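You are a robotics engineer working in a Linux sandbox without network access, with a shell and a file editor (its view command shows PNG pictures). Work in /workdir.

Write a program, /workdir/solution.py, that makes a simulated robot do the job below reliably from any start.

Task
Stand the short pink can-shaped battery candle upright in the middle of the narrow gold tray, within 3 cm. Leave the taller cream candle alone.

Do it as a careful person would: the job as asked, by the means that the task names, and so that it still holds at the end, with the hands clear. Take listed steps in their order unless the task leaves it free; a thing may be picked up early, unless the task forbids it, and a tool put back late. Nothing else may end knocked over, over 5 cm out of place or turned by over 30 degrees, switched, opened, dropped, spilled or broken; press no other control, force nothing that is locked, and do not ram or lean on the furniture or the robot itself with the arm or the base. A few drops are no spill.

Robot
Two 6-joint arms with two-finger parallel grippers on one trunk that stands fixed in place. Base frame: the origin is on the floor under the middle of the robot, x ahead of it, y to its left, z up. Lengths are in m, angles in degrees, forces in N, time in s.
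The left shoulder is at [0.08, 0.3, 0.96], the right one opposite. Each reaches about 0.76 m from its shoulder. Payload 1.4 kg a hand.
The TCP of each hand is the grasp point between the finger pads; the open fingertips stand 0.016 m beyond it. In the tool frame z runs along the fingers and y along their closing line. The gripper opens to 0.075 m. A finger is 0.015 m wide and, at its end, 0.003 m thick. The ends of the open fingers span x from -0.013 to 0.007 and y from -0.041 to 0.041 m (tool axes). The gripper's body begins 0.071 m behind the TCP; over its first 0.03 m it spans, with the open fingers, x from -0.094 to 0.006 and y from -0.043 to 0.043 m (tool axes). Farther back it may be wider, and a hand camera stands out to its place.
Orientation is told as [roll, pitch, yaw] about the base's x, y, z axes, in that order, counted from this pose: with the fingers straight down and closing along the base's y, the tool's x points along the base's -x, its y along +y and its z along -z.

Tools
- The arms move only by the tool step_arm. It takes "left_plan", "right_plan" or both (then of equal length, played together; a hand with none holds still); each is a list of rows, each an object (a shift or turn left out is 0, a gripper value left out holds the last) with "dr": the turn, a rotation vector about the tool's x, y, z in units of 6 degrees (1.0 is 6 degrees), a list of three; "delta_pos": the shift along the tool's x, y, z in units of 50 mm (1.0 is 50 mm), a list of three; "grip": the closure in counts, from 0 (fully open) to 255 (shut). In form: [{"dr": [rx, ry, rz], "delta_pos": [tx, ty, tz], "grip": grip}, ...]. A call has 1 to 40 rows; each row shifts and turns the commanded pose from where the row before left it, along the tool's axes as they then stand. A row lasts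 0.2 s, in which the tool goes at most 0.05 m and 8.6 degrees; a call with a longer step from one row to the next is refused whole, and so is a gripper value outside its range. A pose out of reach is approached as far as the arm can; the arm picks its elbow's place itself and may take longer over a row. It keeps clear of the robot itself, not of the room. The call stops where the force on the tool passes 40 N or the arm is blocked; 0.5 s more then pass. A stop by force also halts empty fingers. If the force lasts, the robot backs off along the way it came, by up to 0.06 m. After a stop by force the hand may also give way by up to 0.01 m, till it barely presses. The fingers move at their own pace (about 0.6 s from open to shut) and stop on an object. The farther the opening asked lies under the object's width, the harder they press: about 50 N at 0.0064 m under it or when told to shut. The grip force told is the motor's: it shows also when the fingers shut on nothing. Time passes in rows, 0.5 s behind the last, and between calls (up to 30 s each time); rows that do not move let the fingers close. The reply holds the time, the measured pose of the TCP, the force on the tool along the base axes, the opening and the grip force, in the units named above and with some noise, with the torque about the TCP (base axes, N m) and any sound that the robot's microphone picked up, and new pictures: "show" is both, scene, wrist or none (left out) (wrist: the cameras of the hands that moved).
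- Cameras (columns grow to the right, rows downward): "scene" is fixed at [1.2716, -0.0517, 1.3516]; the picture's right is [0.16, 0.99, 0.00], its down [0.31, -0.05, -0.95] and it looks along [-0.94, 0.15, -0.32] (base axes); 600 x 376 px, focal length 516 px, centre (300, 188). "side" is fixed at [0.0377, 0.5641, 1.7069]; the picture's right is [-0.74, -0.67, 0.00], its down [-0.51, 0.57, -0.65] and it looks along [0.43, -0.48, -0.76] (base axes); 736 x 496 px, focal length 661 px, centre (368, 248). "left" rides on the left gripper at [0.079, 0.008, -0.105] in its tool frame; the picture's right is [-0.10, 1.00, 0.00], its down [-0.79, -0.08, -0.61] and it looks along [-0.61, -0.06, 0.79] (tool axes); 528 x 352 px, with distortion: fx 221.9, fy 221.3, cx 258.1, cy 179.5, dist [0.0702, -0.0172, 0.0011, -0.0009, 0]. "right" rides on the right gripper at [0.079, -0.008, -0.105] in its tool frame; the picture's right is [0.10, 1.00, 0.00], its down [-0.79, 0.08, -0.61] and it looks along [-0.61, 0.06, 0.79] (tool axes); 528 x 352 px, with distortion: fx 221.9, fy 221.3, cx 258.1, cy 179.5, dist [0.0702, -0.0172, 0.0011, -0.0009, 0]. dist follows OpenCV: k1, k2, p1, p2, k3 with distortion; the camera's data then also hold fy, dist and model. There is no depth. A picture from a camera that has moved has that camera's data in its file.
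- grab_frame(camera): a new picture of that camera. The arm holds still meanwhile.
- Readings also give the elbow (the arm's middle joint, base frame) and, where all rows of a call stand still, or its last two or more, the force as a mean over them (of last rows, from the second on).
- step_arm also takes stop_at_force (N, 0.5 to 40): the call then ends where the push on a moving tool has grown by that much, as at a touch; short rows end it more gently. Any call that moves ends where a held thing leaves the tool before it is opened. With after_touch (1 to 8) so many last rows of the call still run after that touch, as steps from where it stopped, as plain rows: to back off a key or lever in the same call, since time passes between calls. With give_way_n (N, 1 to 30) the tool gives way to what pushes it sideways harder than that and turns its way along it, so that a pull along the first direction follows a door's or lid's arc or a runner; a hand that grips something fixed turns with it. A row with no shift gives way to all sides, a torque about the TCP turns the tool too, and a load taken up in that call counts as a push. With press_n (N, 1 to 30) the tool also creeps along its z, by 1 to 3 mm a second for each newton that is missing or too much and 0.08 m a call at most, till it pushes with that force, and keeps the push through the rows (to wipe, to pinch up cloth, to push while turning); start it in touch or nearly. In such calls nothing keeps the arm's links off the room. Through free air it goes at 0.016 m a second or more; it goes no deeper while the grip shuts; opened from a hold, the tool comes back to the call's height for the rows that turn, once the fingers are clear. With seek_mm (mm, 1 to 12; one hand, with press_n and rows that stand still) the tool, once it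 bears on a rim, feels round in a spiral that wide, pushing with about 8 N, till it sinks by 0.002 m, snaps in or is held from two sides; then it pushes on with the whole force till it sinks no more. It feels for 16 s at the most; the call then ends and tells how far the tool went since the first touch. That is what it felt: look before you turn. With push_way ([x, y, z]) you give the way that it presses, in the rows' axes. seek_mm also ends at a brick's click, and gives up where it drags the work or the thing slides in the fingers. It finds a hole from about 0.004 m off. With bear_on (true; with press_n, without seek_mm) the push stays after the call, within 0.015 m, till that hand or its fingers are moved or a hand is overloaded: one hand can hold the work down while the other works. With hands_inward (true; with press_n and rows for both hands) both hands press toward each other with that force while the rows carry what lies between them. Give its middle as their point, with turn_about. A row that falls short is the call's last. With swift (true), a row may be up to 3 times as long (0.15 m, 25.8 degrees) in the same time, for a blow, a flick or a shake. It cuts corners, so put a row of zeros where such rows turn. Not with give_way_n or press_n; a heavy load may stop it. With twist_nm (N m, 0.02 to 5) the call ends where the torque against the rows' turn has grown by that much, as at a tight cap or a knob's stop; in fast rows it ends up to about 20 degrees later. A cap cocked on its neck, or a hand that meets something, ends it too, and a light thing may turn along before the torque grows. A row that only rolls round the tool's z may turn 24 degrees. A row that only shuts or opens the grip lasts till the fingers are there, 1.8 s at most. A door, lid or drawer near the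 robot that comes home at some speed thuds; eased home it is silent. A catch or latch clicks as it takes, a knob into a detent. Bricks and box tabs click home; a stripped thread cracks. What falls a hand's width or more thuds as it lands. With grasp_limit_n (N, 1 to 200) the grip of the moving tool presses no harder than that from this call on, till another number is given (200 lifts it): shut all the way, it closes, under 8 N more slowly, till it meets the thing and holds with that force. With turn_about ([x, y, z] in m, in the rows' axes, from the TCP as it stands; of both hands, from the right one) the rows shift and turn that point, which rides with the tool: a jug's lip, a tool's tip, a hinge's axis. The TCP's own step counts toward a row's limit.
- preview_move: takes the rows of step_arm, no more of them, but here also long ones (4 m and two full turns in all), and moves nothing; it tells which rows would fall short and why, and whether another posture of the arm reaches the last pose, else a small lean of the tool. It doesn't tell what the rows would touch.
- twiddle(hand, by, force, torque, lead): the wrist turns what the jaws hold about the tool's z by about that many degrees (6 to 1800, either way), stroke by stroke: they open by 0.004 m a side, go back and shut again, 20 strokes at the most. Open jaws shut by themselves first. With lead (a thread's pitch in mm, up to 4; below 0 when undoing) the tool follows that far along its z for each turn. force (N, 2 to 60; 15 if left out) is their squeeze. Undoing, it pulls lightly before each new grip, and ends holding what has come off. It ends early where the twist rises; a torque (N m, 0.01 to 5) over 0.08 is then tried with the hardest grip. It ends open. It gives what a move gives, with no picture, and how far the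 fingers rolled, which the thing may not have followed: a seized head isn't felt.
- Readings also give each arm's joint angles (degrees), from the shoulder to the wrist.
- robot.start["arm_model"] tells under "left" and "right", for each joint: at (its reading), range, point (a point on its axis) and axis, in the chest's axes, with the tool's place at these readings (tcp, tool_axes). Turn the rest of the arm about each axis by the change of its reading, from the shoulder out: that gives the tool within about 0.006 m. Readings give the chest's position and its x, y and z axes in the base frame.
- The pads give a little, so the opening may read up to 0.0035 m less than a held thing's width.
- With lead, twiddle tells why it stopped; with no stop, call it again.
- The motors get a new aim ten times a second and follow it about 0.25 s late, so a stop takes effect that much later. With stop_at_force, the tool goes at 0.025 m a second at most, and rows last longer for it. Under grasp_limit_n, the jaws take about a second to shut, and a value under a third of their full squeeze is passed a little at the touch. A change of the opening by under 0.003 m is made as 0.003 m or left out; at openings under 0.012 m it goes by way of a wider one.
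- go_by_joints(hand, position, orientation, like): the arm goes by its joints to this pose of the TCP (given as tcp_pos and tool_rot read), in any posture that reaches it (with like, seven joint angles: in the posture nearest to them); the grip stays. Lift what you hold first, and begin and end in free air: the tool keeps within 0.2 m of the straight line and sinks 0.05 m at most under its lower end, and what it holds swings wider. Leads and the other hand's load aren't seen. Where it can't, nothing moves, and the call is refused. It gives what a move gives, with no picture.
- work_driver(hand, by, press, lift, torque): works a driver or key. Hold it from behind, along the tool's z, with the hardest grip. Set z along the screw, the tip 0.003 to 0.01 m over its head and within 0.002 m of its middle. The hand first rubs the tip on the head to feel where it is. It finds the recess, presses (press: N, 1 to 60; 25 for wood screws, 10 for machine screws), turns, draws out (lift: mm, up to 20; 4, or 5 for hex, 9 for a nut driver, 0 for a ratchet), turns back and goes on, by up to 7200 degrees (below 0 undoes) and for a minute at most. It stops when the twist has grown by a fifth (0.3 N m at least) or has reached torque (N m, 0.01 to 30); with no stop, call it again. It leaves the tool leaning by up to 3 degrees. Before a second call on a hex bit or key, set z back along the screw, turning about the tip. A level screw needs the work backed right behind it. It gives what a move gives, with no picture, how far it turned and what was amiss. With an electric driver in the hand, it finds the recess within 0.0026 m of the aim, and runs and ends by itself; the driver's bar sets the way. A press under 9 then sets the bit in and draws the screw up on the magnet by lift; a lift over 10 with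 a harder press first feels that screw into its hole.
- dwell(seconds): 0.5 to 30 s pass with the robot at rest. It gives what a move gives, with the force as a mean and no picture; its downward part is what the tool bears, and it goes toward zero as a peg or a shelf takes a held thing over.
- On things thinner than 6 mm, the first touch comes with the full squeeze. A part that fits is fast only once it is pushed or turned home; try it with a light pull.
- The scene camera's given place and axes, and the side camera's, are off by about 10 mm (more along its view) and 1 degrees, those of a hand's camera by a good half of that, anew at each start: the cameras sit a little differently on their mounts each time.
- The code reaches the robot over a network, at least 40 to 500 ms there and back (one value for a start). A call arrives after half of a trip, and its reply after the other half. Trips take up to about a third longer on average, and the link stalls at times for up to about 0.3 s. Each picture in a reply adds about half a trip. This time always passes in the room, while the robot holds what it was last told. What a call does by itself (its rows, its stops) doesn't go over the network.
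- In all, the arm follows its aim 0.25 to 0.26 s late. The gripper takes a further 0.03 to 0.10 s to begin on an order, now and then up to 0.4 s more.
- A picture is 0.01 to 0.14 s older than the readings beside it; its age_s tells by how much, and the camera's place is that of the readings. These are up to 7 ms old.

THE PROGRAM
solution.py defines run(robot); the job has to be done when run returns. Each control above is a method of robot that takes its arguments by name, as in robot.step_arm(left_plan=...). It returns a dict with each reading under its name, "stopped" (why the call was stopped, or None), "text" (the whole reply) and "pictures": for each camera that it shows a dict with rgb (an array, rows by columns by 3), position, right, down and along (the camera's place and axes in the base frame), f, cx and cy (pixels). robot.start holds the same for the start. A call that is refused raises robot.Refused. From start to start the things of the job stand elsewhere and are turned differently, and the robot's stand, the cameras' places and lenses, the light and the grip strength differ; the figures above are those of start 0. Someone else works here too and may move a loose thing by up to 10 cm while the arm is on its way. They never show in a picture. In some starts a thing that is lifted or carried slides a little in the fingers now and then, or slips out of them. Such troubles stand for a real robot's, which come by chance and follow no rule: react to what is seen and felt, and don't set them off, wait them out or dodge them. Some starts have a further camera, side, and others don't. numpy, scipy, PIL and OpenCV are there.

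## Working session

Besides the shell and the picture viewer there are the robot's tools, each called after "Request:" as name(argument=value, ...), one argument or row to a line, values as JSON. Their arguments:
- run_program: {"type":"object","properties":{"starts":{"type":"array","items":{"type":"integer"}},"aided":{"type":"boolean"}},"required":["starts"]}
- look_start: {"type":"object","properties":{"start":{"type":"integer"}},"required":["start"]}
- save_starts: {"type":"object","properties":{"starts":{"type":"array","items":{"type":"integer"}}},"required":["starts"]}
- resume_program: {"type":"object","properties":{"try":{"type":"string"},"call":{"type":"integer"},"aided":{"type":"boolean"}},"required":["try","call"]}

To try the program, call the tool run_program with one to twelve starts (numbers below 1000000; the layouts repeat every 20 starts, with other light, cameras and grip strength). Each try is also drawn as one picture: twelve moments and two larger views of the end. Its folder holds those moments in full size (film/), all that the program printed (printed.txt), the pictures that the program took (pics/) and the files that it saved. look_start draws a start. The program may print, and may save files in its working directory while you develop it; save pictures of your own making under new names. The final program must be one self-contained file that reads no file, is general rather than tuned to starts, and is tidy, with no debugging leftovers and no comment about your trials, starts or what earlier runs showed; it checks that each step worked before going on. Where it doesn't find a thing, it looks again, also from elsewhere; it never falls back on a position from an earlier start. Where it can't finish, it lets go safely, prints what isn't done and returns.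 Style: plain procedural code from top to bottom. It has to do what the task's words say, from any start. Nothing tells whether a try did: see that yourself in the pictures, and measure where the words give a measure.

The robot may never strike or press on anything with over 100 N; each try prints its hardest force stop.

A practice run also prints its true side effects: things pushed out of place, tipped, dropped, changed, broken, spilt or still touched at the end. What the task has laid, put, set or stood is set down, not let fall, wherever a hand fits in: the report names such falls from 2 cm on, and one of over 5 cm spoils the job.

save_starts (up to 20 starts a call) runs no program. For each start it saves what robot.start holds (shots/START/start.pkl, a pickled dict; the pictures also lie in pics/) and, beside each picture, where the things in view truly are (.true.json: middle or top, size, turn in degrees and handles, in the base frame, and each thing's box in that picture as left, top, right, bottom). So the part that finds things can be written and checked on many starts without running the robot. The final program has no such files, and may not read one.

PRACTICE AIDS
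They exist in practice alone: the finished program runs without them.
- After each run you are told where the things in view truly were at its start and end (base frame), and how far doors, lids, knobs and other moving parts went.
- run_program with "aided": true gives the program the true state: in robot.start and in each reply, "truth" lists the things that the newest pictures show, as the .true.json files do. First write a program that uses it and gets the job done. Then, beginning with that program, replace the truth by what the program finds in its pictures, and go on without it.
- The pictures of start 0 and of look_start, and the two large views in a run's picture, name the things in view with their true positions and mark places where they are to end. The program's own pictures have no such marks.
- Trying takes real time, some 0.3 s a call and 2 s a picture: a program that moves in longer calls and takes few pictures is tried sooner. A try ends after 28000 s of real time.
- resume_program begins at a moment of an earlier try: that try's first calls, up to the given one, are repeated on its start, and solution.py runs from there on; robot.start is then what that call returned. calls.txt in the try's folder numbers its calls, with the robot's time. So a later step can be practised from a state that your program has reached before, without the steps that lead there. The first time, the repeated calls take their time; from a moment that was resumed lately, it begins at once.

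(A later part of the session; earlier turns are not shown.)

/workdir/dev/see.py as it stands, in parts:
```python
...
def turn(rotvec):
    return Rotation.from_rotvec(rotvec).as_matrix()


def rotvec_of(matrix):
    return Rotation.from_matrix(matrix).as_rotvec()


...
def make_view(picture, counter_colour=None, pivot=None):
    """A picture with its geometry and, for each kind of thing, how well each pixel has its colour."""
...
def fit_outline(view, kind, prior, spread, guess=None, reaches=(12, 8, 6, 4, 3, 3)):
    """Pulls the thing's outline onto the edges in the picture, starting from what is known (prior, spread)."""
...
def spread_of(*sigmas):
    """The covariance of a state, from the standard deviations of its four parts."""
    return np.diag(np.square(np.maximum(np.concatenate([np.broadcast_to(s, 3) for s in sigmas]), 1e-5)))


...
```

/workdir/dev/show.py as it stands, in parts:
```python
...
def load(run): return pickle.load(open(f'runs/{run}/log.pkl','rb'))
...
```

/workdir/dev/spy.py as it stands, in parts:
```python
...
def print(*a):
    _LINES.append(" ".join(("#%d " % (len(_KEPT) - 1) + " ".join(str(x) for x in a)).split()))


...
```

Request:
run_program(
  starts=[5010,5011,5012,5013,5014,5015,5016,5017,5018,5019],
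)

```text
start 5010: the program ran to its end; ended at 153 s after 110 calls; force stops 0; side effects: none; picture: runs/023_start5010/film.png
truly, at the start (base frame, m): battery candle middle [0.603, -0.081, 0.976], turned -133.0 degrees; candle tray top [0.685, 0.132, 0.924], turned 104.0 degrees; battery candle middle [0.68, -0.193, 0.993], turned -90.0 degrees; pink candle button middle [0.592, -0.071, 1.01], slid to -0.0 (shut 0.0, open 0.002); cream candle button middle [0.665, -0.193, 1.045], slid to -0.0 (shut 0.0, open 0.002); gold candle tray middle [0.685, 0.132, 0.929], turned 104.0 degrees
truly, at the end (base frame, m): battery candle middle [0.686, 0.133, 0.98], turned -119.0 degrees; candle tray top [0.685, 0.132, 0.924], turned 104.0 degrees
truly, parts that move: pink candle button slides from 0 (shut) to 2 (open) mm: -0 at the start, -0 to -0 on the way, -0 at the end; cream candle button slides from 0 (shut) to 2 (open) mm: -0 at the start, -0 to -0 on the way, -0 at the end; purple gift box lid turns from 0 (shut) to 115 (open) degrees: 0.1 at the start, 0.1 to 0.1 on the way, 0.1 at the end
Done: the pink candle stands in the middle of the gold tray.

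start 5011: the program ran to its end; ended at 118 s after 81 calls; force stops 0; side effects: none; picture: runs/023_start5011/film.png
truly, at the start (base frame, m): battery candle middle [0.558, 0.144, 0.976], turned 30.0 degrees; candle tray top [0.523, 0.402, 0.924], turned -69.0 degrees; gold candle tray middle [0.523, 0.402, 0.929], turned -69.0 degrees; pink candle button middle [0.566, 0.131, 1.01], slid to -0.0 (shut 0.0, open 0.002); battery candle middle [0.63, -0.058, 0.993], turned -90.0 degrees; cream candle button middle [0.615, -0.058, 1.045], slid to -0.0 (shut 0.0, open 0.002)
truly, at the end (base frame, m): battery candle middle [0.525, 0.404, 0.98], turned 58.0 degrees; candle tray top [0.523, 0.402, 0.924], turned -69.0 degrees; pink candle button middle [0.538, 0.396, 1.014], slid to -0.0 (shut 0.0, open 0.002); gold candle tray middle [0.523, 0.402, 0.929], turned -69.0 degrees
truly, parts that move: pink candle button slides from 0 (shut) to 2 (open) mm: -0 at the start, -0 to -0 on the way, -0 at the end; cream candle button slides from 0 (shut) to 2 (open) mm: -0 at the start, -0 to -0 on the way, -0 at the end; purple gift box lid turns from 0 (shut) to 115 (open) degrees: 0.1 at the start, 0.1 to 0.1 on the way, 0.1 at the end
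Done: the pink candle stands in the middle of the gold tray.

start 5012: the program ran to its end; ended at 155 s after 95 calls; force stops 0; side effects: none; picture: runs/023_start5012/film.png
truly, at the start (base frame, m): battery candle middle [0.593, -0.112, 0.976], turned 62.0 degrees; candle tray top [0.615, 0.079, 0.924], turned 82.0 degrees; battery candle middle [0.633, -0.3, 0.993], turned -90.0 degrees; cream candle button middle [0.618, -0.3, 1.045], slid to -0.0 (shut 0.0, open 0.002); pink candle button middle [0.606, -0.119, 1.01], slid to -0.0 (shut 0.0, open 0.002); gold candle tray middle [0.615, 0.079, 0.929], turned 82.0 degrees
truly, at the end (base frame, m): battery candle middle [0.616, 0.079, 0.98], turned 106.0 degrees; candle tray top [0.615, 0.079, 0.924], turned 82.0 degrees; cream candle button middle [0.618, -0.3, 1.045], slid to -0.0 (shut 0.0, open 0.002); battery candle middle [0.633, -0.3, 0.993], turned -90.0 degrees
truly, parts that move: cream candle button slides from 0 (shut) to 2 (open) mm: -0 at the start, -0 to -0 on the way, -0 at the end; pink candle button slides from 0 (shut) to 2 (open) mm: -0 at the start, -0 to -0 on the way, -0 at the end; purple gift box lid turns from 0 (shut) to 115 (open) degrees: 0.1 at the start, 0.1 to 0.1 on the way, 0.1 at the end
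Done: the pink candle stands in the middle of the gold tray.

start 5013: the program ran to its end; ended at 204 s after 134 calls; force stops 0; side effects: none; picture: runs/023_start5013/film.png
truly, at the start (base frame, m): battery candle middle [0.627, -0.115, 0.976], turned 28.0 degrees; candle tray top [0.577, 0.147, 0.924], turned 72.0 degrees; gold candle tray middle [0.577, 0.147, 0.929], turned 72.0 degrees; pink candle button middle [0.634, -0.128, 1.01], slid to -0.0 (shut 0.0, open 0.002); battery candle middle [0.691, -0.25, 0.993], turned -90.0 degrees; cream candle button middle [0.676, -0.25, 1.045], slid to -0.0 (shut 0.0, open 0.002); sponge middle [0.72, -0.4, 0.936]
truly, at the end (base frame, m): battery candle middle [0.579, 0.148, 0.98], turned 63.0 degrees; candle tray top [0.577, 0.147, 0.924], turned 72.0 degrees; pink candle button middle [0.593, 0.141, 1.014], slid to -0.0 (shut 0.0, open 0.002); cream candle button middle [0.676, -0.25, 1.045], slid to -0.0 (shut 0.0, open 0.002)
truly, parts that move: pink candle button slides from 0 (shut) to 2 (open) mm: -0 at the start, -0 to -0 on the way, -0 at the end; cream candle button slides from 0 (shut) to 2 (open) mm: -0 at the start, -0 to -0 on the way, -0 at the end; purple gift box lid turns from 0 (shut) to 115 (open) degrees: 0.1 at the start, 0.1 to 0.1 on the way, 0.1 at the end; spray bottle trigger turns from 0 (shut) to 20 (open) degrees: -0 at the start, -0 to -0 on the way, -0 at the end
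Done: the pink candle stands in the middle of the gold tray.

start 5014: the program ran to its end; ended at 161 s after 107 calls; force stops 0; side effects: none; picture: runs/023_start5014/film.png
truly, at the start (base frame, m): battery candle middle [0.529, -0.063, 0.976], turned -52.0 degrees; candle tray top [0.639, 0.205, 0.924], turned -143.0 degrees; gold candle tray middle [0.639, 0.205, 0.929], turned -143.0 degrees; pink candle button middle [0.517, -0.072, 1.01], slid to -0.0 (shut 0.0, open 0.002); battery candle middle [0.68, -0.128, 0.993], turned -90.0 degrees; cream candle button middle [0.665, -0.128, 1.045], slid to -0.0 (shut 0.0, open 0.002)
truly, at the end (base frame, m): battery candle middle [0.64, 0.204, 0.98], turned -32.0 degrees; candle tray top [0.639, 0.205, 0.924], turned -143.0 degrees; pink candle button middle [0.632, 0.192, 1.014], slid to -0.0 (shut 0.0, open 0.002)
truly, parts that move: pink candle button slides from 0 (shut) to 2 (open) mm: -0 at the start, -0 to -0 on the way, -0 at the end; cream candle button slides from 0 (shut) to 2 (open) mm: -0 at the start, -0 to -0 on the way, -0 at the end; spray bottle trigger turns from 0 (shut) to 20 (open) degrees: -0 at the start, -0 to -0 on the way, -0 at the end; purple gift box lid turns from 0 (shut) to 115 (open) degrees: 0.1 at the start, 0.1 to 0.1 on the way, 0.1 at the end
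Done: the pink candle stands in the middle of the gold tray.

start 5015: the program ran to its end; ended at 123 s after 97 calls; force stops 0; side effects: none; picture: runs/023_start5015/film.png
truly, at the start (base frame, m): battery candle middle [0.358, -0.242, 0.976], turned 84.0 degrees; candle tray top [0.471, 0.204, 0.924], turned 123.0 degrees; cream candle button middle [0.433, -0.3, 1.045], slid to -0.0 (shut 0.0, open 0.002); pink candle button middle [0.373, -0.244, 1.01], slid to -0.0 (shut 0.0, open 0.002); battery candle middle [0.448, -0.3, 0.993], turned -90.0 degrees; gold candle tray middle [0.471, 0.204, 0.929], turned 123.0 degrees; sponge middle [0.67, -0.45, 0.936]
truly, at the end (base frame, m): battery candle middle [0.471, 0.209, 0.98], turned 132.0 degrees; candle tray top [0.471, 0.204, 0.924], turned 123.0 degrees; cream candle button middle [0.433, -0.3, 1.045], slid to -0.0 (shut 0.0, open 0.002); battery candle middle [0.448, -0.3, 0.993], turned -90.0 degrees; pink candle button middle [0.482, 0.219, 1.014], slid to -0.0 (shut 0.0, open 0.002); gold candle tray middle [0.471, 0.204, 0.929], turned 123.0 degrees; sponge middle [0.67, -0.45, 0.936]
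truly, parts that move: cream candle button slides from 0 (shut) to 2 (open) mm: -0 at the start, -0 to -0 on the way, -0 at the end; pink candle button slides from 0 (shut) to 2 (open) mm: -0 at the start, -0 to -0 on the way, -0 at the end; purple gift box lid turns from 0 (shut) to 115 (open) degrees: 0.1 at the start, 0.1 to 0.1 on the way, 0.1 at the end
Done: the pink candle stands in the middle of the gold tray.

start 5016: the program ran to its end; ended at 167 s after 130 calls; force stops 0; side effects: none; picture: runs/023_start5016/film.png
truly, at the start (base frame, m): battery candle middle [0.606, -0.219, 0.976], turned 64.0 degrees; candle tray top [0.585, 0.166, 0.924], turned -86.0 degrees; gold candle tray middle [0.585, 0.166, 0.929], turned -86.0 degrees; pink candle button middle [0.619, -0.226, 1.01], slid to -0.0 (shut 0.0, open 0.002); battery candle middle [0.68, -0.331, 0.993], turned -90.0 degrees; cream candle button middle [0.665, -0.331, 1.045], slid to -0.0 (shut 0.0, open 0.002); sponge middle [0.82, -0.4, 0.936]
truly, at the end (base frame, m): battery candle middle [0.588, 0.167, 0.98], turned 123.0 degrees; candle tray top [0.585, 0.166, 0.924], turned -86.0 degrees; cream candle button middle [0.665, -0.331, 1.045], slid to -0.0 (shut 0.0, open 0.002); pink candle button middle [0.601, 0.176, 1.014], slid to -0.0 (shut 0.0, open 0.002); battery candle middle [0.68, -0.331, 0.993], turned -90.0 degrees
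truly, parts that move: pink candle button slides from 0 (shut) to 2 (open) mm: -0 at the start, -0 to -0 on the way, -0 at the end; cream candle button slides from 0 (shut) to 2 (open) mm: -0 at the start, -0 to -0 on the way, -0 at the end; purple gift box lid turns from 0 (shut) to 115 (open) degrees: 0.1 at the start, 0.1 to 0.1 on the way, 0.1 at the end; spray bottle trigger turns from 0 (shut) to 20 (open) degrees: -0 at the start, -0 to -0 on the way, -0 at the end
Done: the pink candle stands in the middle of the gold tray.

start 5017: the program ran to its end; ended at 123 s after 75 calls; force stops 0; side effects: none; picture: runs/023_start5017/film.png
truly, at the start (base frame, m): battery candle middle [0.627, -0.185, 0.976], turned -5.0 degrees; candle tray top [0.615, 0.042, 0.924], turned -83.0 degrees; pink candle button middle [0.626, -0.2, 1.01], slid to -0.0 (shut 0.0, open 0.002); battery candle middle [0.68, -0.394, 0.993], turned -90.0 degrees; cream candle button middle [0.665, -0.394, 1.045], slid to -0.0 (shut 0.0, open 0.002); gold candle tray middle [0.615, 0.042, 0.929], turned -83.0 degrees
truly, at the end (base frame, m): battery candle middle [0.616, 0.043, 0.98], turned 17.0 degrees; candle tray top [0.615, 0.042, 0.924], turned -83.0 degrees; cream candle button middle [0.665, -0.394, 1.045], slid to -0.0 (shut 0.0, open 0.002); battery candle middle [0.68, -0.394, 0.993], turned -90.0 degrees
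truly, parts that move: pink candle button slides from 0 (shut) to 2 (open) mm: -0 at the start, -0 to -0 on the way, -0 at the end; cream candle button slides from 0 (shut) to 2 (open) mm: -0 at the start, -0 to -0 on the way, -0 at the end; purple gift box lid turns from 0 (shut) to 115 (open) degrees: 0.1 at the start, 0.1 to 0.1 on the way, 0.1 at the end
Done: the pink candle stands in the middle of the gold tray.

start 5018: the program ran to its end; ended at 183 s after 112 calls; force stops 0; side effects: none; picture: runs/023_start5018/film.png
truly, at the start (base frame, m): battery candle middle [0.556, -0.152, 0.976], turned 12.0 degrees; candle tray top [0.554, 0.07, 0.924], turned -151.0 degrees; battery candle middle [0.58, -0.41, 0.993], turned -90.0 degrees; pink candle button middle [0.559, -0.167, 1.01], slid to -0.0 (shut 0.0, open 0.002); cream candle button middle [0.565, -0.41, 1.045], slid to -0.0 (shut 0.0, open 0.002); gold candle tray middle [0.554, 0.07, 0.929], turned -151.0 degrees; sponge middle [0.72, -0.4, 0.936]
truly, at the end (base frame, m): battery candle middle [0.556, 0.07, 0.98], turned 34.0 degrees; candle tray top [0.553, 0.071, 0.924], turned -151.0 degrees; cream candle button middle [0.565, -0.41, 1.045], slid to -0.0 (shut 0.0, open 0.002); battery candle middle [0.58, -0.41, 0.993], turned -90.0 degrees
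truly, parts that move: pink candle button slides from 0 (shut) to 2 (open) mm: -0 at the start, -0 to -0 on the way, -0 at the end; cream candle button slides from 0 (shut) to 2 (open) mm: -0 at the start, -0 to -0 on the way, -0 at the end; purple gift box lid turns from 0 (shut) to 115 (open) degrees: 0.1 at the start, 0.1 to 0.1 on the way, 0.1 at the end; spray bottle trigger turns from 0 (shut) to 20 (open) degrees: -0 at the start, -0 to -0 on the way, -0 at the end
Done: the pink candle stands in the middle of the gold tray.

start 5019: the program ran to its end; ended at 124 s after 99 calls; force stops 0; side effects: none; picture: runs/023_start5019/film.png
truly, at the start (base frame, m): battery candle middle [0.365, -0.242, 0.976], turned 96.0 degrees; candle tray top [0.417, 0.094, 0.924], turned -76.0 degrees; gold candle tray middle [0.417, 0.094, 0.929], turned -76.0 degrees; cream candle button middle [0.444, -0.3, 1.045], slid to -0.0 (shut 0.0, open 0.002); pink candle button middle [0.38, -0.24, 1.01], slid to -0.0 (shut 0.0, open 0.002); battery candle middle [0.459, -0.3, 0.993], turned -90.0 degrees; orange-handled panda mug middle [0.717, 0.195, 0.96], turned -90.0 degrees; artificial tulip middle [0.686, 0.616, 0.935], turned -90.0 degrees; sponge middle [0.67, -0.45, 0.936]
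truly, at the end (base frame, m): battery candle middle [0.42, 0.092, 0.98], turned 123.0 degrees; candle tray top [0.417, 0.094, 0.924], turned -76.0 degrees; cream candle button middle [0.444, -0.3, 1.045], slid to -0.0 (shut 0.0, open 0.002); battery candle middle [0.459, -0.3, 0.993], turned -90.0 degrees; pink candle button middle [0.432, 0.101, 1.014], slid to -0.0 (shut 0.0, open 0.002); gold candle tray middle [0.417, 0.094, 0.929], turned -76.0 degrees; sponge middle [0.67, -0.45, 0.936]
truly, parts that move: cream candle button slides from 0 (shut) to 2 (open) mm: -0 at the start, -0 to -0 on the way, -0 at the end; pink candle button slides from 0 (shut) to 2 (open) mm: -0 at the start, -0 to -0 on the way, -0 at the end; purple gift box lid turns from 0 (shut) to 115 (open) degrees: 0.1 at the start, 0.1 to 0.1 on the way, 0.1 at the end
Done: the pink candle stands in the middle of the gold tray.
```

View /workdir/runs/022_start5009/film.png

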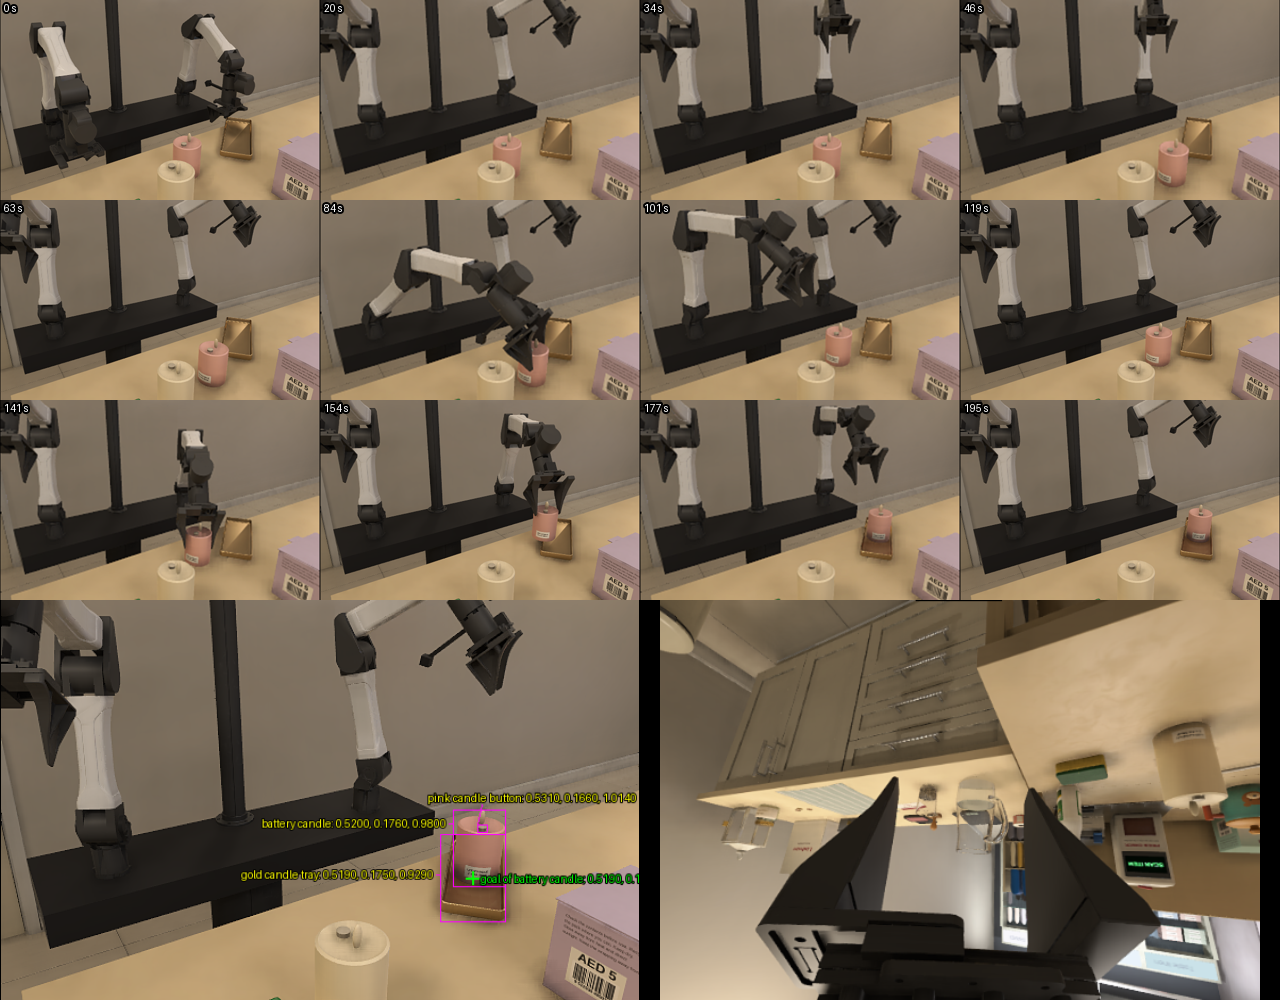

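```bash
cd /workdir && ls runs/022_start5009 && sed -n '38,60p' runs/022_start5009/calls.txt | cut -c1-220
```

```text
calls.txt
film
film.png
pics
printed.txt
solution.py
38 75.9 s step_arm
39 76.0 s grab_frame
40 79.3 s step_arm
41 79.4 s grab_frame
42 81.3 s step_arm
43 81.4 s grab_frame
44 82.7 s step_arm
45 82.8 s grab_frame
46 84.3 s step_arm
47 84.4 s grab_frame
48 85.8 s step_arm
49 87.4 s step_arm
50 87.5 s grab_frame
51 89.9 s step_arm
52 90.0 s grab_frame
53 92.1 s step_arm
54 92.2 s grab_frame
55 93.5 s step_arm
56 93.6 s grab_frame
57 95.0 s step_arm
58 95.0 s grab_frame
59 96.5 s step_arm
60 98.7 s step_arm
```

```bash
cd /workdir && ls runs/022_start5000/pics | head -12; cat runs/022_start5000/pics/$(ls runs/022_start5000/pics | grep left.json | sed -n 5p); echo; for d in runs/022* runs/023*; do echo -n "$d "; ls $d/pics | grep -v json | sed 's/\..*//' | awk -F_ '{c=substr($2,1,1); if($2=="scene")c="S"; if($2=="side")c="D"; printf "%s", c}'; echo; done
```

```text
000_left.json
000_left.png
000_right.json
000_right.png
000_scene.json
000_scene.png
000_side.json
000_side.png
013_left.json
013_left.png
017_right.json
017_right.png
{"position": [0.1759, 0.2955, 1.1941], "right": [0.2003, 0.9778, 0.0617], "down": [0.2974, -0.1207, 0.9471], "along": [0.9335, -0.1713, -0.315], "f": 221.9, "cx": 258.1, "cy": 179.5, "fy": 221.3, "dist": [0.0702, -0.0172, 0.0011, -0.0009, 0], "model": "radial", "age_s": 0.028}
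runs/022_start5000 lrSDlrSDlllrSDllllllllllSDlSDlSDlSDlSDlSDlSDlSDlSDllllllllllrSD
runs/022_start5001 lrSDlrSDrrrlrSDrrrrrrrrrrrrrrrrrrrrrlrSD
runs/022_start5002 lrSDlrSDrrrrrrrrrrrrrrrrrrrrrrrlrSD
runs/022_start5003 lrSDlrSDrrrrrrrrrrrrrrrrrlrSDlllllllllSDlllllllllllllllllrSD
runs/022_start5004 lrSDlrSDlllllllllllSDlSDlSDlllllllllllllllrSD
runs/022_start5005 lrSDlrSDllllllllSDllllllllllllllllllrSD
runs/022_start5006 lrSDlrSDrrrrrrrrrrrrrrrrrrrrrrrrrrlrSDlrSDlrSD
runs/022_start5007 lrSDlrSDllllllllSDlSDlSDlSDlSDlSDlllllllllllrSD
runs/022_start5008 lrSDlrSDlllllllllllllllllllllllrSD
runs/022_start5009 lrSDlrSDlllrSDrrrrrrrrrrrlrSDlllllllllllllllSDlSDlllllllllrSD
runs/023_start5010 lrSDlrSDllllllllllrSDllllllllllllllllllllllllrSD
runs/023_start5011 lrSDlrSDllllllllSDlllllllllllllllllrSD
runs/023_start5012 lrSDlrSDlllrSDrrrrrrrrSDrrrrrrrrrrrrrrlrSD
runs/023_start5013 lrSDlrSDrrrrrrrrrrrrrrrrrrrrrlrSDllllllllllllllllllllllllrSD
runs/023_start5014 lrSDlrSDlllrSDllllllllllSDlllllllllllllllrSDlrSD
runs/023_start5015 lrSDlrSDllllllllSDlSDlSDlSDlSDlSDllllllllllllllllrSD
runs/023_start5016 lrSDlrSDrrrrrrrrSDrSDrrrrrrrrlrSDllllllllllllllllllllllllrSD
runs/023_start5017 lrSDlrSDrrrrrrrrrrrrrrrrrrrrrrlrSD
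runs/023_start5018 lrSDlrSDrrrrrrrrrrrrrlrSDlllllllllllllllllllllrSD
runs/023_start5019 lrSDlrSDlllllllllSDlSDlSDlllllllSDlSDllllllllllllrSD
```

```bash
cd /workdir && cat > dev/t_slips.py <<'EOF'
import sys,glob,json,os,numpy as np,cv2
sys.path.insert(0,'dev');import see as S
for d in sorted(sum([glob.glob('runs/%s*'%p) for p in sys.argv[1:]],[])):
    P=sorted((int(os.path.basename(f)[:3]),os.path.basename(f)[4:-4],f) for f in glob.glob(d+'/pics/*.png'))
    out='';held=None;cc={};last=(0,'')
    for n,cam,f in P:
        gap=n-last[0];prev=last[1];last=(n,cam)
        if cam not in('left','right') or n==0: continue
        pic=json.load(open(f[:-3]+'json'));pic['rgb']=cv2.imread(f)[...,::-1]
        if gap>3 or (held is not None and cam!=side):
            if held is not None: out+=' | '
            held=None
        s=1 if cam=='left' else -1
        M=S.turn(S.rotvec_of(np.array([[-0.10*s,1,0],[-0.79,-0.08*s,-0.61],[-0.61,-0.06*s,0.79]]).T))
        start=held is None and gap==3 and prev==cam
        if cam in cc and held is None and not start: continue
        v=S.make_view(pic,cc.get(cam));cc[cam]=v['counter_colour']
        R=v['axes']@M.T;tcp=v['position']-R@[0.079,0.008*s,-0.105]
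        if start: held=(np.array([0,0,-0.058])@R,R.T);side=cam;out+=cam[0]+':'
        if held is None: continue
        A=R@held[1]
        fit=max([S.fit_outline(v,'pink',np.concatenate([tcp+R@held[0]-sl*A[:,2],S.rotvec_of(A),np.zeros(6)]),S.spread_of(0.006,0.06,0,0)) for sl in(0,0.01,-0.01,0.02,0.03)],key=S.merit)
        held=((fit['state'][:3]-tcp)@R,R.T@S.turn(fit['state'][3:6]))
        out+=' %.0f'%(-held[0]@held[1][:,2]*1000)+('?' if fit['match']<0.5 else '')
    print(d[-4:],out)
EOF
python3 dev/t_slips.py 022 023
```

```text
5000 l: 41? 59? 61 68 67 69 66 | l: 66 66 66 66 66 66 66 | 
5001 r: 56 | r: 69? 60? 49? 48? 61? 59 59 59 59 59 59 58 59 59 59 58 58 59 59 | 
5002 r: 82? 73? 76? 63 61 | r: 60 60 60 60 60 60 60 60 60 60 60 60 60 | 
5003 r: 53? 53? 55 57 57 57 58 57 57 56 57 57 59 58 57 | l: 48? 55? 60 55 50 54 54 54 54 54 54 55 64 61 61 61 65 66 65 67 66 63 67 | 
5004 l: 81? 73 71 72 72 70 70 73 | l: 73 73 73 73 73 73 73 73 73 73 73 73 74 | 
5005 l: 49? 54? 56? 53 51 | l: 51 52 52 52 52 52 52 52 52 52 51 52 52 52 52 52 | 
5006 r: 64? 64? 62? 53 53 55 56 55 | r: 55 55 55 55 55 55 55 55 55 55 55 56 56 | 
5007 l: 54? 60? 60? 63 61 | l: 61 61 61 61 61 61 61 61 62 | 
5008 l: 45? 53? 55? 42? 48 48 48 48 48 48 48 48 48 48 48 48 48 48 49 49 | 
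5009 r: 69? 68? 58 59 | r: 59 94 93 93 | l: 51? 59? 57? 43? 52 | l: 85 86 86 86 86 86 86 86 86 86 86 86 86 | 
5010 l: 80? 77? 70? 64 78 78 78 | l: 80? 73? 71? 71? 64 64 64 64 64 64 64 64 64 64 64 64 64 64 64 64 64 | 
5011 l: 50? 53? 50? 55 55 | l: 57 57 57 57 57 57 57 57 57 57 57 57 57 57 57 | 
5012 r: 53? 55? 57? 63? 72 | r: 71 71 71 71 71 71 71 71 71 71 71 71 71 | 
5013 r: 49? 38? 46? 58 55 56 56 55 57 | r: 57 57 56 56 56 56 56 57 | l: 43? 51? 51? 48? 51 47 46 47 47 47 47 47 47 47 47 47 47 47 47 47 47 | 
5014 l: 51? 60? 59? 58? 44? 55 52? | l: 54 54 54 54 54 54 54 54 54 54 53 54 54 | 
5015 l: 62? 59? 58? 54? 51 | l: 51 51 51 51 51 51 51 51 51 51 51 51 51 51 | 
5016 r: 50? 39? 58 55 56 55 55 55 56 55 55 55 56 56 56 | l: 50? 61? 57? 46? 54 51 51 51 51 51 51 51 51 51 51 51 51 51 51 51 51 | 
5017 r: 95? 85? 85? 72? 76? 64 69 69 69 69 69 69 69 69 69 69 69 69 69 69 69 | 
5018 r: 71? 51 59 61 56 | r: 57 89 89 89 | l: 79? 66? 61? 62? 61? 59 | l: 59 60 60 60 60 59 60 60 60 | 
5019 l: 67? 65? 64? 64? 58 58 59 59 59 59 59 61 61 75 75 75 75 75 76 83 82 82 82 82 82 82 82 82 | 
```

```bash
cd /workdir && ls -la && wc -l solution.py && python3 -c "import ast;ast.parse(open('solution.py').read());print('ok')" && grep -nE "open\(|truth|pickle|imwrite|DEBUG|\.save\(" solution.py; sed -n 1,60p solution.py
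```

```text
total 72
drwxr-xr-x   7 agent agent  4096 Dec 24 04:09 .
drwxr-xr-x  22 root  root   4096 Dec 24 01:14 ..
drwxr-xr-x   2 agent agent  4096 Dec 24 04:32 dev
drwxr-xr-x   2 agent agent  4096 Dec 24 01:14 pics
drwxr-xr-x 128 agent agent  4096 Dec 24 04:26 runs
drwxr-xr-x  42 agent agent  4096 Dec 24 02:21 shots
-rw-r--r--   1 agent agent 43076 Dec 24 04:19 solution.py
drwxr-xr-x   3 agent agent  4096 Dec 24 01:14 start0
890 solution.py
ok
420:def is_open(arm):
426:        if step(robot, arm, [{"grip": 0}, {}]) and is_open(arm):
486:    if is_open(arm) and len(arm["mounts"]) < 5:
"""Stands the short pink candle in the middle of the gold tray.

Each round finds the tray and both candles by fitting their outlines to the pictures, steers the fingers round the
pink one by the hand's camera, carries it low, sets it down and withdraws. The next round checks where it stands.
"""
from itertools import product

import cv2
import numpy as np
from scipy.ndimage import uniform_filter1d
from scipy.spatial.transform import Rotation

UP = np.array([0.0, 0.0, 1.0])
COUNTER = 0.92
RADIUS = 0.036
# Upright prisms: half length, half width, corner radius, height, inset of the visible edge at foot and top.
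SHAPES = {
    "tray": (0.125, 0.045, 0.006, 0.017, 0.0015, 0.003),
    "pink": (RADIUS, RADIUS, RADIUS, 0.0877, 0.0005, 0.0005),
    "cream": (RADIUS, RADIUS, RADIUS, 0.122, 0.0005, 0.0005),
}
# The places on the counter that are searched.
CELL = 0.004
GRID = np.stack(np.meshgrid(np.arange(0.1, 1.0, CELL), np.arange(-0.72, 0.72, CELL), indexing="ij"), -1)
# The edges of an open finger and of that half of the hand as its camera sees them, in the tool frame.
FINGER = np.array([
    [-17.6, 37.5, 4.3], [-7.4, 37.5, 14.3], [3, 37.5, 16], [3, 40.2, 16], [3, 44.3, -10], [3, 48, -19],
]) / 1000
HAND_EDGE = np.vstack([[-44, 37.5, -31], 1000 * FINGER, [4, 61, -40], [0, 70, -60], [-20, 52, -88]]) / 1000
SIDES = {"left": 1, "right": -1}
# Heights of the carried candle's foot: low enough that it stays in the fingers if it slides down to what is under it.
OVER_COUNTER = 0.017
OVER_RIM = 0.029
# How far the soft joints sag under the candle, and how far friction lets the shoulder trail its command (rad).
SAG = 0.013
SHOULDER_PLAY = 0.013
# From shoulder to wrist with the elbow straight.
STRETCHED = 0.516
# Asks for an opening a centimetre under the candle's width: a full squeeze, yet emptied fingers can't reach its button.
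GRIP = 44
TRAY_FLOOR = 0.004
FLAME = 0.025
AHEAD = np.array([0.62, 0.0, COUNTER])
# Outermost points of one half of the hand, its camera and its wrist, in the tool frame.
HALF_HAND = np.array([
    [0, 41, 16], [4, 50, -20], [4, 68, -50], [-35, 68, -45], [-75, 68, -45], [-94, 43, -85], [6, 43, -85],
    [30, 8, -120], [60, 10, -120], [90, 20, -100], [104, 20, -118], [-20, 22, -140], [-20, 22, -190], [-20, 35, -240],
]) / 1000
HAND = np.vstack([HALF_HAND, HALF_HAND * [1, -1, 1]])
# Stages of the way in: how far the TCP is before and over the grasp, its share of the planned swing to the side,
# its greatest lean, and the errors allowed there.
STAGES = [
    (0.14, 0.14, 0.4, 46, [0.06, 0.05, 0.05]),
    (0.11, 0.06, 0.8, 56, [0.02, 0.02, 0.02]),
    (0.06, 0.003, 1, 66, [0.01, 0.004, 0.008]),
    (0.036, 0, 1, 66, [0.005, 0.0015, 0.005]),
    (0.024, 0, 1, 66, [0.005, 0.0012, 0.004]),
    (0, 0, 1, 66, [0.005, 0.003, 0.005]),
]
```

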